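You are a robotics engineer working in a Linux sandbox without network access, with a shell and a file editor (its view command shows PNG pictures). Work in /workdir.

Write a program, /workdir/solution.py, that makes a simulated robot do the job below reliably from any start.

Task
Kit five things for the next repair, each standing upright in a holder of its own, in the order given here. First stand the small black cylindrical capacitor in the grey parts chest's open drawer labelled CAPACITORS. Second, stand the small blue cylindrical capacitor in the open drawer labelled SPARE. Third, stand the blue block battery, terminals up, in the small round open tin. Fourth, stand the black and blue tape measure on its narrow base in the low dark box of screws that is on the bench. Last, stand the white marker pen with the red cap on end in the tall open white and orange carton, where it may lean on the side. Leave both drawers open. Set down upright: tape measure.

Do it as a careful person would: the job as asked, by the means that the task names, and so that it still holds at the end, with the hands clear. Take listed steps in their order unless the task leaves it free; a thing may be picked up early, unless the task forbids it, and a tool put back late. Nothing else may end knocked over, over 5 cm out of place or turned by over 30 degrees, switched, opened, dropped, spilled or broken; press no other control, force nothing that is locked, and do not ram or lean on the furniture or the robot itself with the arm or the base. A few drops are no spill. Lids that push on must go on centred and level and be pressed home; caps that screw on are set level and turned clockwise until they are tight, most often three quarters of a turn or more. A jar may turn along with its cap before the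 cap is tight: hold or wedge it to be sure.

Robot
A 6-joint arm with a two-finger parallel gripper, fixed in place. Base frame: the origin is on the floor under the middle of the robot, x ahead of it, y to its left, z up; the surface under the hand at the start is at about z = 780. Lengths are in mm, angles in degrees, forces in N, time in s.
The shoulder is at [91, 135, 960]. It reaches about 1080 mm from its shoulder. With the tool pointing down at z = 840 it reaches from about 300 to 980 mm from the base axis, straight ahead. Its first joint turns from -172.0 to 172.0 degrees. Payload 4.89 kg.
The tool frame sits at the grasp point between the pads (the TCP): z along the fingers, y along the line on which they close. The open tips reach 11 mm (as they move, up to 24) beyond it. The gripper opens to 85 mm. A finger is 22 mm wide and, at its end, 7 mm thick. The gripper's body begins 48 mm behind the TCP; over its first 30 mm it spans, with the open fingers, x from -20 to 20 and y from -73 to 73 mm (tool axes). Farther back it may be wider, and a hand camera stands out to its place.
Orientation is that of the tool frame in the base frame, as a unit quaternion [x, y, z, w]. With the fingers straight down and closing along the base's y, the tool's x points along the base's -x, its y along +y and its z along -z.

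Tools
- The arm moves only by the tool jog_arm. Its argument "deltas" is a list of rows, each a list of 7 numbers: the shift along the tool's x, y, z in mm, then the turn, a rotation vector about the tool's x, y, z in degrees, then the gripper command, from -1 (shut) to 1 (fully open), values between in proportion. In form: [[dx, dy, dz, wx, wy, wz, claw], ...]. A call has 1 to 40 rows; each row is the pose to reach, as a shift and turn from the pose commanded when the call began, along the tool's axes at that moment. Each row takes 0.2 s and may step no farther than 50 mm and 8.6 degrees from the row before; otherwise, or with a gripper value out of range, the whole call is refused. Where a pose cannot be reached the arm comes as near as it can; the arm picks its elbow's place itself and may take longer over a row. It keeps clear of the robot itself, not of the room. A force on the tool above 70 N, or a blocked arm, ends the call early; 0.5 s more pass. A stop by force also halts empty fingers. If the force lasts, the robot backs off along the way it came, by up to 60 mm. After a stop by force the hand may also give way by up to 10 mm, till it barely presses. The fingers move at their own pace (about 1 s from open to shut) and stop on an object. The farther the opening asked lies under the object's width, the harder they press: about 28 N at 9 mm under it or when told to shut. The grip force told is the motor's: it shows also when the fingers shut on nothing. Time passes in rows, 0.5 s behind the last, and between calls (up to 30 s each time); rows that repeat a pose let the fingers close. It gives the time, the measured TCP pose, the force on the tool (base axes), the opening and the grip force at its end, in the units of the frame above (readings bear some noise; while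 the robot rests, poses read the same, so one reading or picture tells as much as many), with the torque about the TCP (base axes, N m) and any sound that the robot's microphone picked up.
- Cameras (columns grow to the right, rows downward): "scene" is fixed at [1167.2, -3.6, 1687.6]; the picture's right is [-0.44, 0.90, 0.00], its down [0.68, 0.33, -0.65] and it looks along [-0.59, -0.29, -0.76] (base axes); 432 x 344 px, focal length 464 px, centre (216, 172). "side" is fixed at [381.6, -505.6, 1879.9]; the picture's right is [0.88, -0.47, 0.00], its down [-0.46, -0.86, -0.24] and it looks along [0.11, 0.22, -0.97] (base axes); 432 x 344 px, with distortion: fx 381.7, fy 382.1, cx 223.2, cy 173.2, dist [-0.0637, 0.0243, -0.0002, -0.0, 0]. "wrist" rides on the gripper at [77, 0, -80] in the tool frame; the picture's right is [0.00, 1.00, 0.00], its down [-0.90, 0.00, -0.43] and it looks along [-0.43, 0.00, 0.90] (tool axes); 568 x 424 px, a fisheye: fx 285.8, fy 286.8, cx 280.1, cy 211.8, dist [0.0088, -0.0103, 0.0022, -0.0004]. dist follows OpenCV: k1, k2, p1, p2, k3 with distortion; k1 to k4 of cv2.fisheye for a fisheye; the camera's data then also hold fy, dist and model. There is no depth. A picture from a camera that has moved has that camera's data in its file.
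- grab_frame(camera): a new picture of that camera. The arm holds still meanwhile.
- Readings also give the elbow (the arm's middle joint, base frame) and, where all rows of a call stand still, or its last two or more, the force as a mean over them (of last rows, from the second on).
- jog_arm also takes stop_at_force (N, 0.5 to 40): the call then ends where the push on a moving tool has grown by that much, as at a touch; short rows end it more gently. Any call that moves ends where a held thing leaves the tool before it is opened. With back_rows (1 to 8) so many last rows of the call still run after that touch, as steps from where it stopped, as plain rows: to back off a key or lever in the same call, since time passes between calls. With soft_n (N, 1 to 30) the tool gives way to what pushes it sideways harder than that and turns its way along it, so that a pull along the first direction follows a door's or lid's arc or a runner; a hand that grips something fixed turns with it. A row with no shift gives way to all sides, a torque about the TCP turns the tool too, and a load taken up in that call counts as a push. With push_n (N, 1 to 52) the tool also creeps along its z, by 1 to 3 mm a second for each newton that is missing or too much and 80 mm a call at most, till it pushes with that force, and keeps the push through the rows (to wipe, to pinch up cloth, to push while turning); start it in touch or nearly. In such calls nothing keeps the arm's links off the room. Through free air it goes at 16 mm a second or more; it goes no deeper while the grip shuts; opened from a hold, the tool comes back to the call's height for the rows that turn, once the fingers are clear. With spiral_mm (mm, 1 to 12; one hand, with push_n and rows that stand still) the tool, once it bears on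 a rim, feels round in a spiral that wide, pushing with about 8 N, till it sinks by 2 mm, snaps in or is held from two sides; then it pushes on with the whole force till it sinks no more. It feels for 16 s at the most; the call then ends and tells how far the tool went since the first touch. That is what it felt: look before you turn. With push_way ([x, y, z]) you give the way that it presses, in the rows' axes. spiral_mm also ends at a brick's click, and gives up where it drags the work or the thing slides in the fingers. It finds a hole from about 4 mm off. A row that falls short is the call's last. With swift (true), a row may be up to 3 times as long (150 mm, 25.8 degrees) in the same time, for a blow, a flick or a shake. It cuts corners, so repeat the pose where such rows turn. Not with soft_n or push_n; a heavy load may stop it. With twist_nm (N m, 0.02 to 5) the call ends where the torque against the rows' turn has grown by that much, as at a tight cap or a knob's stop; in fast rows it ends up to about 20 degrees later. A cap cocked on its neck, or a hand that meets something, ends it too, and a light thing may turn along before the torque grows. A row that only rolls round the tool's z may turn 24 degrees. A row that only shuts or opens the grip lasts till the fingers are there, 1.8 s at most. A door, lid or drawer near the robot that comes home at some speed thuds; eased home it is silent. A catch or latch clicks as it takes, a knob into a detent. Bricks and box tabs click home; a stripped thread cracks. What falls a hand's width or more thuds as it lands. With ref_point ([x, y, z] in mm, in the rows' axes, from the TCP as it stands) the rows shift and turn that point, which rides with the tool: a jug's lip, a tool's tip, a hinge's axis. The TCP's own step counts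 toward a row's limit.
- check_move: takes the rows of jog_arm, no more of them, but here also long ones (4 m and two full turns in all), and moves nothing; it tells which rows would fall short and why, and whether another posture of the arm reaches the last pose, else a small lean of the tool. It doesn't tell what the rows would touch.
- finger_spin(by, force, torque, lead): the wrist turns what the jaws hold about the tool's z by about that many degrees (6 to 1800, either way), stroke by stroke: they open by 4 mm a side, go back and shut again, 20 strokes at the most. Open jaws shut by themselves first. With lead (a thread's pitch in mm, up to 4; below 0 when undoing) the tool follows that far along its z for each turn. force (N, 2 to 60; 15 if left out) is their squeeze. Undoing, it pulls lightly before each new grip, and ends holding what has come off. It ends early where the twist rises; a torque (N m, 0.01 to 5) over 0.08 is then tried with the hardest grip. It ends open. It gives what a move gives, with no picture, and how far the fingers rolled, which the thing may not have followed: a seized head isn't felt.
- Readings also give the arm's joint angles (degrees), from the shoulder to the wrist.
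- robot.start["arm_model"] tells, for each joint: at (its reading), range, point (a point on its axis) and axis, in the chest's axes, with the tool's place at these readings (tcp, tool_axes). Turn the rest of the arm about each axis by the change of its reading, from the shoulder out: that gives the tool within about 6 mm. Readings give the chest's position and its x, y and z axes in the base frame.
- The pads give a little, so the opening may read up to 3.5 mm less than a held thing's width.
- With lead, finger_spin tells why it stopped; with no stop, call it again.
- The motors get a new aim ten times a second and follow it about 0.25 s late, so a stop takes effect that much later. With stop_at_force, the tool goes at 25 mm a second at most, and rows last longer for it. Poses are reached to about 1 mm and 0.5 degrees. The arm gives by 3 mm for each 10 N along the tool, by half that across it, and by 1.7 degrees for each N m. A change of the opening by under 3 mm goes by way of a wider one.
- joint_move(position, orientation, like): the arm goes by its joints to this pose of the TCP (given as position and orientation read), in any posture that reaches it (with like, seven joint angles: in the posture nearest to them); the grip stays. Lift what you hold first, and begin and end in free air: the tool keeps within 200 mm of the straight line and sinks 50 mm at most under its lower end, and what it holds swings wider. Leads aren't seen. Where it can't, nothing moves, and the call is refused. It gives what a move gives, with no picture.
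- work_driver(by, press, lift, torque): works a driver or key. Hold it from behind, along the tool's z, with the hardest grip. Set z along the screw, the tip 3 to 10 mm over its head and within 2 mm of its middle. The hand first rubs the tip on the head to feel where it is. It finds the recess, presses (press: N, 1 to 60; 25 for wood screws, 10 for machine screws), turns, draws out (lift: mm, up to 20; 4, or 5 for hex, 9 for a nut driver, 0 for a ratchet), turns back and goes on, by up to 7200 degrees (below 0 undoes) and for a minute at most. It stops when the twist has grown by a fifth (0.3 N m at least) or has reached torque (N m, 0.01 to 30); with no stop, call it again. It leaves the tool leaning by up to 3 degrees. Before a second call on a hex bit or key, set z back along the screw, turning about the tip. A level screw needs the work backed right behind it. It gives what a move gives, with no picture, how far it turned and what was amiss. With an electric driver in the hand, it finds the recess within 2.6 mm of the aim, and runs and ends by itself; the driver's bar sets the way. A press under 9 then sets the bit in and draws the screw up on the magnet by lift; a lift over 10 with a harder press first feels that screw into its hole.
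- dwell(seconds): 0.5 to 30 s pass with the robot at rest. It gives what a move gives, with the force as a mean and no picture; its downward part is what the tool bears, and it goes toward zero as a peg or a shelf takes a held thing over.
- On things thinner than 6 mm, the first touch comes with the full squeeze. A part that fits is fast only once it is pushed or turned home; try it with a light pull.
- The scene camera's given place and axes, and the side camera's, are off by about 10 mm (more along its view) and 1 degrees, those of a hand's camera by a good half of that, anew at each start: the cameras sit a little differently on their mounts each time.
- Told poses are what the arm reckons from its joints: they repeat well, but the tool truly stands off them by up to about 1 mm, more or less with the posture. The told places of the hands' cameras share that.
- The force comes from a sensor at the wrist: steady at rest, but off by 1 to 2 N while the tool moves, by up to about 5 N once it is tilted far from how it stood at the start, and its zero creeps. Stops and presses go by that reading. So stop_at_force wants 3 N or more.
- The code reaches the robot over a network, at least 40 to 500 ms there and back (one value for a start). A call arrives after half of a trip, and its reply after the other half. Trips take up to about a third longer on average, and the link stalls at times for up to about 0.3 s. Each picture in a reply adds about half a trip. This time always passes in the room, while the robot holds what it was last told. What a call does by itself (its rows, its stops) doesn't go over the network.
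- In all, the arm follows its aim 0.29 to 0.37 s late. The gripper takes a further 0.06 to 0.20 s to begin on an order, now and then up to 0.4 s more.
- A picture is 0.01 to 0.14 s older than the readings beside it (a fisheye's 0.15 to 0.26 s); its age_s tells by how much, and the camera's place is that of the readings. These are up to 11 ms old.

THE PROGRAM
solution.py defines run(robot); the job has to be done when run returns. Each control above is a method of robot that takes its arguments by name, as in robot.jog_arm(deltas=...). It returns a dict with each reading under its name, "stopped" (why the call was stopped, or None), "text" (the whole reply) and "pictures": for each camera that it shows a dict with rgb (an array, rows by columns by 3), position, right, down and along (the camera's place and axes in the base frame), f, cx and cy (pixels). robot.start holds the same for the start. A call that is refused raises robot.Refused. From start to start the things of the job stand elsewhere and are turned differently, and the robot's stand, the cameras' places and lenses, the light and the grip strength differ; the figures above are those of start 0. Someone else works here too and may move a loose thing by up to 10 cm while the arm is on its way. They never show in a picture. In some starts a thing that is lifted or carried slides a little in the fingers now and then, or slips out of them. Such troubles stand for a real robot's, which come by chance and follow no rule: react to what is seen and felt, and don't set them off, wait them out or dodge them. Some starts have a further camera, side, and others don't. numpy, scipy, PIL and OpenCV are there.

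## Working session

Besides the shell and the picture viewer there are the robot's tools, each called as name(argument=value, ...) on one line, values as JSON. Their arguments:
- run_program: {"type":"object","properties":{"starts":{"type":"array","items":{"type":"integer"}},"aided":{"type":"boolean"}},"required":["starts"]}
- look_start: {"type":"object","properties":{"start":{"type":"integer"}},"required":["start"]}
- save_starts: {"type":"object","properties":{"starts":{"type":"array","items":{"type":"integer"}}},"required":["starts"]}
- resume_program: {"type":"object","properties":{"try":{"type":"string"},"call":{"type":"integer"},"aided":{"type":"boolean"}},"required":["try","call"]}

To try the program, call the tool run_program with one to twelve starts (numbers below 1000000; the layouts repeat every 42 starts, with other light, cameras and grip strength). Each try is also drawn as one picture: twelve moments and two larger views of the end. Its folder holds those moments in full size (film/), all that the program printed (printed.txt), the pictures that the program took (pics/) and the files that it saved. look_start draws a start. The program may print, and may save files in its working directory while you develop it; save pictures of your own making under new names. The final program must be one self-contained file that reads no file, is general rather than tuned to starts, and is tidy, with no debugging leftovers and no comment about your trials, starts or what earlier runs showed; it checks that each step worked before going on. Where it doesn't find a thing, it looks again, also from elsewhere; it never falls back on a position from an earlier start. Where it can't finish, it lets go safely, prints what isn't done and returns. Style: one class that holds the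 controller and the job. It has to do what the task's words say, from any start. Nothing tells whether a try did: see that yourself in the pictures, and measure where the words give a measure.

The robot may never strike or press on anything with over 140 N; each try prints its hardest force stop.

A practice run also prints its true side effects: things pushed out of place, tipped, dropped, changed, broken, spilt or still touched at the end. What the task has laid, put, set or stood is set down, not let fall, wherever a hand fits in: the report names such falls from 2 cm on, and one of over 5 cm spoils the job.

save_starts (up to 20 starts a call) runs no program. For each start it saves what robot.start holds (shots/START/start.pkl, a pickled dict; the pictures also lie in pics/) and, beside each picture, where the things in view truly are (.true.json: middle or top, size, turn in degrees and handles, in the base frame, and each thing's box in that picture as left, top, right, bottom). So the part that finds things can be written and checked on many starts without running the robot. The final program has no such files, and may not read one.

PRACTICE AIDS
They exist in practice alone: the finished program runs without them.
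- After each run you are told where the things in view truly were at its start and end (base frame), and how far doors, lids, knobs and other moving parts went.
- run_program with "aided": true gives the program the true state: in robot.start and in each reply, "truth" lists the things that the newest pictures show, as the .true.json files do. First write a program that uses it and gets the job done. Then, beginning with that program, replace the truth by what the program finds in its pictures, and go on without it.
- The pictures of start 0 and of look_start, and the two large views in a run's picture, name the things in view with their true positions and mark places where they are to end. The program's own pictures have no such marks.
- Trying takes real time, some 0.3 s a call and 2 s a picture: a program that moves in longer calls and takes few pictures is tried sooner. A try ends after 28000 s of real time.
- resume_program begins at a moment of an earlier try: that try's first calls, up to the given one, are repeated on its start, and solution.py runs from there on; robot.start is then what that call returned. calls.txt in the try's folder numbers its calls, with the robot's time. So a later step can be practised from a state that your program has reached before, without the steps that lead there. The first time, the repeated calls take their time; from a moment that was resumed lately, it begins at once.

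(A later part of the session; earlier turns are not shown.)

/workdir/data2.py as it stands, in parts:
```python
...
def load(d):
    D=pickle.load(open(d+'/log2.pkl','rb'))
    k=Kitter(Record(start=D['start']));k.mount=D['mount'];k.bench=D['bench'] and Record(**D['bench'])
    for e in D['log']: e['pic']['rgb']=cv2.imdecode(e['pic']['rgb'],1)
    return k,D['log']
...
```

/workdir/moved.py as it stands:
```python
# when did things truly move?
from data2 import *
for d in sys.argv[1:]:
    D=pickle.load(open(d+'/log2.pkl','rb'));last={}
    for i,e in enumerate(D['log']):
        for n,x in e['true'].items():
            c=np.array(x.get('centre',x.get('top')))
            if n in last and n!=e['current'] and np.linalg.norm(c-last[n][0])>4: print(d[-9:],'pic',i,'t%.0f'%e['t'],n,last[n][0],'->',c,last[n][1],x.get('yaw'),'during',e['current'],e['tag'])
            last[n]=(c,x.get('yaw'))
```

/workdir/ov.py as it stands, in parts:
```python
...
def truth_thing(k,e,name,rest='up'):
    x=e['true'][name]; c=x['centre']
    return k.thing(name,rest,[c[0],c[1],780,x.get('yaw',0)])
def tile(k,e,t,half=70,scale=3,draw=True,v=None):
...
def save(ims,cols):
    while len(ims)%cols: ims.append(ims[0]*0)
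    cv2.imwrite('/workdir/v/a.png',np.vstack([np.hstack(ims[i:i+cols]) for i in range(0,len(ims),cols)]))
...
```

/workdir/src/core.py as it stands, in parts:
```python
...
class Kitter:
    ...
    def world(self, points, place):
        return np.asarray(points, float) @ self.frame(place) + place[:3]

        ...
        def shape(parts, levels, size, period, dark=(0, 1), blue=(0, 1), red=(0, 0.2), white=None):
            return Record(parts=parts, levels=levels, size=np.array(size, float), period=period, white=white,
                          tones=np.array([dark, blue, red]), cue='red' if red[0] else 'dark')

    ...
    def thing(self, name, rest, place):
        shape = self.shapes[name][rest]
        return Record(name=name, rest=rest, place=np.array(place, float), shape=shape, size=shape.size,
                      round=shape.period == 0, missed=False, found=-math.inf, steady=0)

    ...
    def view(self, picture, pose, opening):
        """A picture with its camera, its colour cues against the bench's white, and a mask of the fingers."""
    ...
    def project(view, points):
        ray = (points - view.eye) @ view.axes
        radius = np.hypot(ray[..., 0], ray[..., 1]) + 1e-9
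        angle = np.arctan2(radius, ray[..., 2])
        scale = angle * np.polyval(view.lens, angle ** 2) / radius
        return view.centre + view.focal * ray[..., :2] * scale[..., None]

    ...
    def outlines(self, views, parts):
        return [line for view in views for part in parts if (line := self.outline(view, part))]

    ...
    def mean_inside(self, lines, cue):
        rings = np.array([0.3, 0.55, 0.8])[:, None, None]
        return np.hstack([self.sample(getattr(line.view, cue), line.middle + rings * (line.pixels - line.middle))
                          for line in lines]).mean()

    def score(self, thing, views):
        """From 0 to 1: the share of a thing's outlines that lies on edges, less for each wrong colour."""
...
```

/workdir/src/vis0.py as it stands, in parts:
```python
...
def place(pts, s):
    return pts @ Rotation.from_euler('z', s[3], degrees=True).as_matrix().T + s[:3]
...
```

View /workdir/v/a.png

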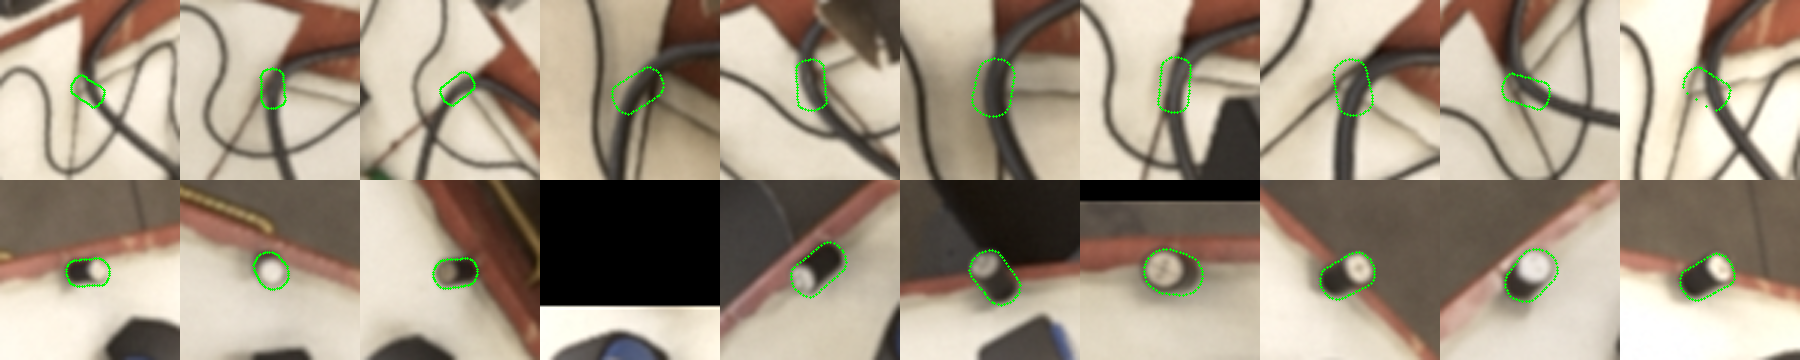

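```bash
cd /workdir && grep -v '^$' runs/015_start26/printed.txt | awk '/PICK marker/{f=1} f' | cut -c1-190 | head -24; python3 moved.py runs/015_start26; grep -E "^(BENCH|THING (carton|marker))" runs/015_start26/printed.txt; echo; grep -v '^$' runs/015_start4/printed.txt | awk '/LOWER marker/{f=1} f' | cut -c1-190 | head -34
```

```text
PICK marker side [815.2  15.5 807.4  13.4   0.    0. ] 38.0 gap 75.3
    t308.1 travel move [815.5  15.4 948.6  13.3  -0.1   0.1] off [ 0.3 -0.1 -0.3] F [-0.1, -0.1, -0.3] w 38.4  
  PIC 39 pick
  WATCH marker 0.83
  SEE marker 1 side [815.  15. 194.] 0.82 | side [814.  21. 200.] 0.57 | side [856.  25.  14.] 0.00
  CONFIRM marker True 0.83 by [0. 0. 0.] ERR [ 0.2 -1.5] -0.6 tilt 0
    t310.2 pick move [815.5  15.4 948.5  13.3  -0.1   0.1] off [ 0.3 -0.1 -0.2] F [-0.2, -0.3, 0.1] w 38.4  
    t314.8 pick creep [815.4  15.5 857.2  13.3  -0.1   0.1] off [-0.2  0.1 -0.2] F [0.5, -0.3, 0.0] w 38.4  
    t316.2 pick move [815.3  15.6 857.3  13.2  -0.1   0.1] off [-0.  0.  0.] F [0.3, -0.1, 0.4] w 38.4  
  PIC 40 pick
  WATCH marker 0.76
  SEE marker 1 side [815.  16. 193.] 0.76 | side [813.  21. 200.] 0.48 | side [856.  26.  13.] 0.00
  CONFIRM marker True 0.76 by [0. 0. 0.] ERR [ 0.2 -1.5] -0.6 tilt 0
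    t318.3 pick move [815.2  15.6 857.3  13.6   0.1  -0.2] off [-0.  0.  0.] F [0.1, 0.1, 0.0] w 38.4  
    t321.1 pick creep [815.3  15.7 807.4  13.6   0.1  -0.2] off [ 0.   0.1 -0. ] F [0.1, 0.0, -0.1] w 38.4  
    t323.1 pick set_grip [815.3  15.7 807.5  13.6   0.1  -0.3] off [0.  0.1 0.1] F [0.0, -0.2, -0.3] w 16.8  
    t325.1 pick move [815.4  15.7 832.6  13.7   0.1  -0.3] off [ 0.1 -0.   0. ] F [0.2, -0.4, -0.4] w 16.8  
    t330.4 carry move [872.5  79.8 837.6 -29.8  -0.   -0.1] off [ 0.1 -0.1 -0.1] F [-0.1, 0.0, -0.1] w 16.8  
  PIC 41 put_down
  WATCH 
LOWER marker [872.3  79.9 807.5 -30.    0.    0. ]
    t332.1 lower move [872.5  79.8 837.5 -30.1  -0.   -0.1] off [ 0.2 -0.1 -0.1] F [0.5, -0.2, 0.0] w 16.8  
    t333.8 lower creep [872.5  79.8 821.1 -30.1  -0.   -0.1] off [-0.   0.  -0.3] F [0.0, -0.3, 0.1] w 16.8  
    t337.8 lower creep [872.6  79.8 807.5 -30.1   0.1  -0.1] off [0.1 0.  8. ] F [0.6, -0.1, 0.5] w 16.3 stopped in row 16: the force on the tool changed b 
BENCH [ 661.5 -218.2  780.   -45.5] 1041.5580824922363 MOUNT [ 3.5 -2.4 12.9  0.1 -0.3 -0.1]
THING carton [ 632.8 -107.5  780.    -0.2] 0.91 ERR [-0.2  0.5] 0.8 tilt 0
THING marker [815.2  15.5 780.  193.4] 0.86 ERR [ 0.2 -1.5] -0.6 tilt 0

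LOWER marker [ 664.2 -181.2  916.1 -161.5   45.     0. ]
    t349.1 lower move [ 664.4 -181.1 1053.9 -161.3   45.     0. ] off [0.3 0.1 0. ] F [1.0, 0.0, -0.7] w 19.9  
    t354.8 lower creep [ 664.7 -181.   929.9 -161.2   45.     0.1] off [ 0.3  0.1 -0.1] F [0.8, 0.0, -0.2] w 19.9  
    t358.3 lower creep [ 664.7 -180.9  916.9 -161.1   45.1    0.1] off [-0.   0.1  8.8] F [0.7, 0.0, 0.6] w 19.9 stopped in row 15: the force on the tool changed b 
    t359.7 lower move [ 664.8 -180.9  921.  -161.1   45.     0.1] off [ 0.  -0.   0.1] F [1.2, 0.1, -0.8] w 19.9  
    t361.0 lower set_grip [ 664.8 -181.   921.  -161.2   45.     0.1] off [ 0. -0.  0.] F [1.2, 0.4, -0.8] w 22.1  
    t363.0 lower creep [ 664.8 -180.8  951.  -161.2   45.     0.1] off [ 0.1  0.1 -0. ] F [1.2, -0.3, -0.8] w 22.1  
    t365.1 lower move [ 664.9 -180.7  996.  -161.1   45.     0.1] off [ 0.1  0.1 -0. ] F [1.1, 0.1, -0.7] w 22.1  
AFTER [('marker', [647.0, -185.0, 850.0], 90), ('carton', [651.0, -186.0, 839.0], 0)]
    t368.2 travel move [ 677.8 -147.   953.7 -127.7    5.6   -0.1] off [-0.   0.  -0.1] F [0.2, -0.1, 0.0] w 85.1  
  PIC 45 look_round
  WATCH carton 0.28!
    t372.4 travel move [ 605.1 -159.8  953.2  -32.8    5.6   -0.1] off [-0.1 -0.1 -0.1] F [0.6, 0.0, 0.1] w 85.1  
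  PIC 46 look_round
  WATCH carton 0.24! screw_b 0.92
    t376.7 travel move [ 624.2 -231.   953.3   62.3    5.6    0. ] off [ 0.1 -0.1 -0.1] F [0.1, -0.4, -0.1] w 85.1  
  PIC 47 look_round
  WATCH carton 0.46!
  SEE carton 3 filled [ 762. -187.  -46.] 0.46 | filled [ 651. -186.   20.] 0.45 | filled [ 704. -380.  -46.] 0.45
    t381.0 travel move [ 787.5   67.9 1060.   -20.4  -10.1    0. ] off [-0.2 -0.  -0. ] F [0.4, -0.6, -0.3] w 85.1  
  PIC 48 seek/seek/sweep
    t384.3 travel move [ 634.9   71.7 1040.   -75.5    0.    -0.1] off [ 0.  -0.2 -0. ] F [0.4, -0.1, 0.1] w 85.1  
  PIC 49 seek/seek/sweep
    t387.1 travel move [ 677.7 -123.8 1039.9  -45.5  -25.1   -0.1] off [-0.4  0.1 -0.1] F [0.8, -0.5, -0.1] w 85.1  
  PIC 50 seek/seek/sweep
    t390.0 travel move [ 511.4 -105.4 1059.8  -45.6   10.    18. ] off [ 0.2  0.2 -0.2] F [0.7, -0.2, -0.3] w 85.1  
  PIC 51 seek/seek/sweep
    t393.2 travel move [ 526.6 -273.  1050.    -5.5  -24.9    0. ] off [ 0.  -0.1  0. ] F [0.9, -0.5, -0.5] w 85.1  
  PIC 52 seek/seek/sweep
    t397.3 travel move [ 345.9 -240.5 1060.2  -85.5   -9.9  -15.1] off [ 0.3 -0.1  0.2] F [0.6, -0.5, 0.3] w 85.1  
  PIC 53 seek/seek/sweep
    t400.1 travel move [ 354.  -400.5 1040.2  -45.6  -20.2    0. ] off [0.1 0.  0.2] F [0.8, -0.1, -0.2] w 85.1  
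  PIC 54 seek/seek/sweep
  SEE carton 10 filled [ 607. -417.    2.] 0.72 | filled [ 912. -115.   24.] 0.71 | filled [ 658. -451.   21.] 0.70
```

```bash
cd /workdir && ls shots | wc -l; python3 - <<'EOF'
import json,glob,numpy as np,collections
D=collections.defaultdict(list)
for d in sorted(glob.glob('shots/*')):
    T={}
    for f in glob.glob(d+'/pics/*.true.json')+glob.glob(d+'/*.true.json'):
        j=json.load(open(f))
        j=j if isinstance(j,list) else j.get('things',j)
        for x in j:
            T[(x['name'],str(x.get('centre',x.get('top'))))]=x
    sp=[x for (n,_),x in T.items() if n=='spare drawer']
    if not sp: continue
    s=np.array(sp[0]['top'][:2]); h=np.array([.7071,-.7071]); a=np.array([.7071,.7071])
    for (n,_),x in T.items():
        c=np.array(x.get('centre',x.get('top'))[:2])
        D[n].append(((c-s)@h,(c-s)@a))
for n,v in D.items():
    v=np.array(v);print(n,len(v),v.min(0).round(),v.max(0).round())
EOF
```

```text
40
capacitor 80 [-520.  -23.] [-250.  430.]
capacitors drawer 43 [ -1. 190.] [ 16. 191.]
spare drawer 42 [ 0. -1.] [16.  0.]
block battery 40 [-512.   49.] [-247.  494.]
small tin 40 [-509.  -22.] [-240.  315.]
tape measure 40 [-513.  158.] [-265.  641.]
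box of wood screws 40 [-491.   64.] [-255.  454.]
marker pen 40 [-517.  375.] [-271.  785.]
light bulb box 40 [-489.  187.] [-267.  641.]
wooden stand 38 [ -58. 1828.] [ -57. 1829.]
mobile phone 6 [-131.  155.] [-130.  156.]
paint brush 7 [-203.  -15.] [-140.   35.]
charging plug 6 [-151.  232.] [-151.  233.]
iron cord 1 [-118.  419.] [-118.  419.]
```

```bash
cd /workdir && grep -v '^$' runs/015_start26/printed.txt | awk '/PICK marker/{f=1} f' | cut -c1-190 | sed -n 25,60p; python3 ov.py runs/015_start4 carton 2.5 110 45 46 47 >/dev/null; cat > t14.py <<'EOF'
from ov import *
k,L=load('runs/015_start4');ims=[]
for i in (44,45,46,47):
    e=L[i];t=truth_thing(k,L[45],'carton','filled');t.place[:2]=[651,-186]
    v=view(k,e);main=k.outlines([v],[k.world(t.shape.parts[0],t.place)])
    print(i,e['tag'],k.score(t,[v]),[round(float(k.mean_inside(main,c)),2) for c in ('dark','blue','red')] if main else None)
    c=k.project(v,t.place[:3]+[0,0,119]);t2=k.thing('carton','filled',t.place+[0,0,50,0])
    im=tile(k,e,t2,110,2,draw=False,v=v);ims.append(im)
save(ims,4)
EOF
python3 t14.py
```

```text
    t339.6 lower set_grip [872.6  79.8 807.5 -30.1   0.1  -0.1] off [0. 0. 0.] F [0.2, 0.0, 0.1] w 32.5  
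    t341.6 lower creep [872.7  79.7 837.2 -30.1   0.1  -0.1] off [ 0.1 -0.1 -0.3] F [0.5, -0.5, -0.7] w 32.5  
    t343.8 lower move [872.4  79.7 882.6 -30.1   0.1  -0.1] off [-0.2  0.   0.1] F [0.0, 0.1, -0.4] w 32.5  
AFTER [('marker', [873.0, 81.0, 789.0], 0), ('carton', [633.0, -108.0, 839.0], 0)]
PICK marker side [814.9 113.2 807.  149.9 -45.    0. ] 38.0 gap 176.1
    t351.5 travel move [815.  113.6 950.6 150.  -44.9  -0.2] off [0.1 0.3 0.1] F [-2.1, 0.4, -1.9] w 38.4  
  PIC 42 pick
  WATCH marker 0.99
  SEE marker 1 side [871.  82. 152.] 0.80 | side [867.  75. 140.] 0.48 | side [904.  55. -36.] 0.00
  CONFIRM marker True 0.91 by [-1.   1.   0.3] ERR [-1.8 -0.1] 0.2 tilt 0
    t353.5 pick move [814.  114.1 950.7 150.2 -44.9  -0.2] off [0.2 0.3 0.2] F [-2.6, 0.7, -1.6] w 38.4  
    t358.1 pick creep [813.8 114.  857.1 150.2 -44.9  -0.3] off [-0.2 -0.1  0. ] F [-2.4, 0.6, -1.4] w 38.4  
    t359.5 pick move [813.7 114.  857.1 150.2 -44.8  -0.3] off [-0.  -0.1  0. ] F [-2.2, 0.6, -1.4] w 38.4  
  PIC 43 pick
  WATCH marker 0.00!
  SEE marker 1 side [930.   4. -19.] 0.00 | side [808.  45. 162.] 0.00 | side [934.  20.  -4.] 0.00
  CONFIRM marker False 0.00 by [0. 0. 0.] ERR [58.2 26.9] -2.8 tilt 36
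Trying again: the marker is not where it was.
    t362.3 stow creep [813.8 113.8 887.  150.2 -44.8  -0.4] off [ 0.  -0.1 -0. ] F [-2.5, 0.7, -1.6] w 38.4  
    t367.0 travel move [867.4  31.3 953.4  85.7   5.5   0. ] off [-0.   0.3  0.1] F [-0.1, 0.4, 0.0] w 84.8  
  PIC 44 look_round
  WATCH marker 0.00!
    t371.5 travel move [821.8  89.  953.5  -9.1   5.7   0. ] off [-0.  -0.   0.2] F [-0.3, -0.4, -0.2] w 84.8  
  PIC 45 look_round
  WATCH marker 0.00!
    t376.0 travel move [ 883.4  129.4  953.3 -104.2    5.5   -0.1] off [-0.1  0.  -0. ] F [-0.1, -0.5, 0.1] w 84.8  
  PIC 46 look_round
  WATCH marker 0.00!
  SEE marker 3 side [812.  53. 153.] 0.91 | side [734.  92. -26.] 0.31 | side [790. 141.  63.] 0.00
SOUGHT marker side [811.7  53.  780.  153.1] 0.91 ERR [-1.3 -1. ] 0.1 tilt 36 [813.0, 54.0, 790.0]
PICK marker side [752.6  82.9 807.  153.1 -45.    0. ] 38.0 gap 122.6
    t385.8 travel move [752.6  83.1 950.5 152.9 -45.   -0.1] off [-0.1  0.2  0. ] F [-2.0, 1.0, -1.5] w 38.1  
  PIC 47 pick
  WATCH marker 0.92
  SEE marker 1 side [812.  54. 153.] 0.90 | side [805.  45. 138.] 0.38 | side [840.  23. -40.] 0.00
  CONFIRM marker True 0.90 by [0. 1. 0.] ERR [-1.3  0. ] 0.1 tilt 36
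44 put_in 0.8580632209777832 [0.49, 0.0, 0.15]
45 look_round 0.4308972883320337 [0.46, 0.0, 0.49]
46 look_round 0.3687839006815126 [0.34, 0.0, 0.53]
47 look_round 0.5079551177506659 [0.41, 0.0, 0.47]
```

View /workdir/v/a.png

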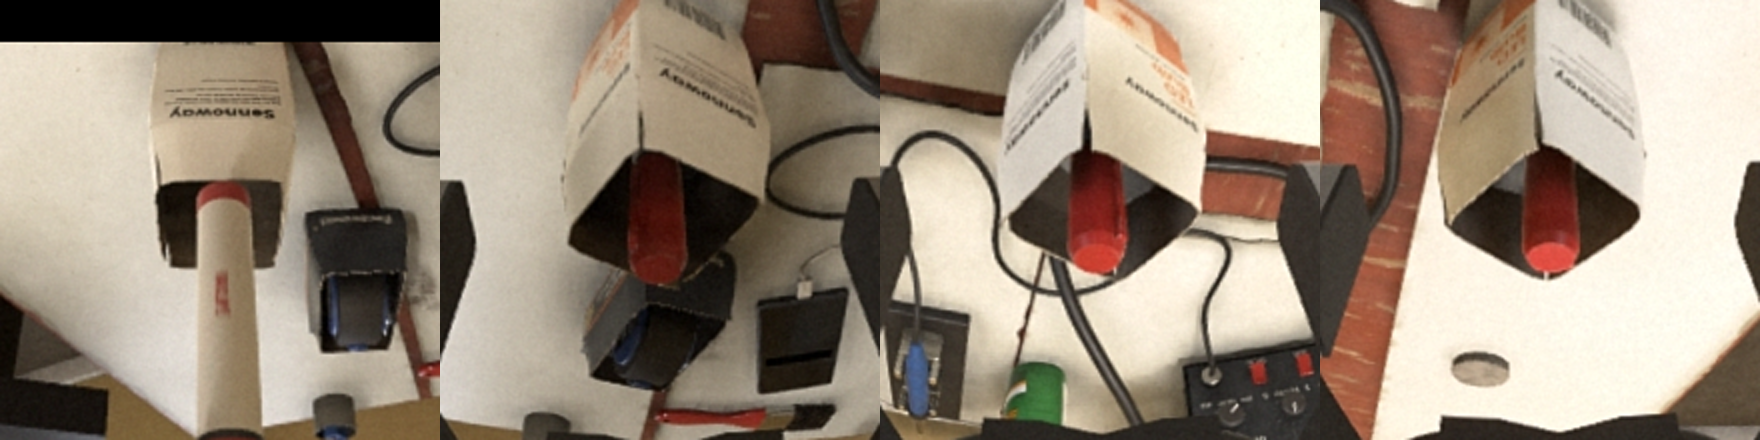

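```bash
cd /workdir && grep -v '^$' runs/015_start26/printed.txt | awk '/PICK marker/{f=1} f' | cut -c1-220 | sed -n 61,80p; python3 data2.py runs/015_start26 4 0.8 47-54; cat moved.py; cat runs/015_start26/calls.txt | tail -32 | cut -c1-200 | head -12
```

```text
    t387.9 pick move [752.7  84.1 950.5 153.2 -44.9  -0. ] off [0.1 0.2 0. ] F [-2.8, 0.3, -1.9] w 38.1  
    t392.5 pick creep [752.8  84.1 856.9 153.2 -44.9  -0.1] off [ 0.1 -0.  -0.1] F [-2.9, 0.7, -1.6] w 38.1  
    t393.9 pick move [752.9  84.1 856.9 153.2 -44.9  -0.1] off [ 0. -0. -0.] F [-2.5, 1.1, -1.3] w 38.1  
  PIC 48 pick
  WATCH marker 0.80
  SEE marker 1 side [810.  54. 153.] 0.79 | side [802.  41. 135.] 0.28 | side [791.  52. 135.] 0.19
  CONFIRM marker True 0.79 by [-1.2 -0.2  0. ] ERR [-2.5 -0.2] 0.1 tilt 36
    t395.9 pick move [751.5  83.5 856.8 153.3 -44.9  -0. ] off [-0.3  0.  -0.2] F [-2.8, 0.7, -1.7] w 38.1  
    t398.8 pick creep [751.8  83.5 807.4 153.3 -44.9  -0.1] off [0.2 0.  0.3] F [-2.2, 0.7, -1.8] w 38.1  
    t400.7 pick set_grip [751.8  83.5 807.6 153.3 -44.9  -0.1] off [0.1 0.  0.2] F [-2.7, 0.7, -1.4] w 17.7  
    t402.7 pick move [751.9  83.5 832.2 153.3 -44.9  -0.1] off [ 0.   0.  -0.4] F [-2.5, 0.6, -2.3] w 17.7  
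    t406.4 carry move [743.8  66.8 961.7 153.3 -45.   -0.2] off [113.1 228.3 -92.1] F [-3.1, -0.2, -0.5] w 0.0 stopped in row 10: the held thing left the tool; t ['heard: thud, thud']
Trying again: the marker slipped out of the fingers.
    t408.4 stow creep [744.   67.4 991.4 153.3 -44.9  -0.2] off [ 0.2  0.5 -0.4] F [-2.8, 0.6, -2.0] w 0.0  
    t412.4 travel move [796.7 -12.6 953.   83.1   5.5   0.2] off [ 0.   0.2 -0.3] F [-0.5, -0.2, 0.1] w 84.8  
  PIC 49 look_round
  WATCH marker 0.00!
    t416.9 travel move [754.   47.3 953.4 -12.2   5.6  -0. ] off [-0.  -0.   0.1] F [-0.3, -0.2, -0.2] w 84.8  
  PIC 50 look_round
  WATCH marker 0.00!
# when did things truly move?
from data2 import *
for d in sys.argv[1:]:
    D=pickle.load(open(d+'/log2.pkl','rb'));last={}
    for i,e in enumerate(D['log']):
        for n,x in e['true'].items():
            c=np.array(x.get('centre',x.get('top')))
            if n in last and n!=e['current'] and np.linalg.norm(c-last[n][0])>4: print(d[-9:],'pic',i,'t%.0f'%e['t'],n,last[n][0],'->',c,last[n][1],x.get('yaw'),'during',e['current'],e['tag'])
            last[n]=(c,x.get('yaw'))
188 430.2 s grab_frame
189 433.2 s jog_arm
190 433.4 s grab_frame
191 436.3 s jog_arm
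192 436.5 s grab_frame
193 439.8 s jog_arm
194 440.0 s grab_frame
195 444.1 s jog_arm
196 444.3 s grab_frame
197 447.2 s jog_arm
198 447.4 s grab_frame
199 454.7 s jog_arm
```

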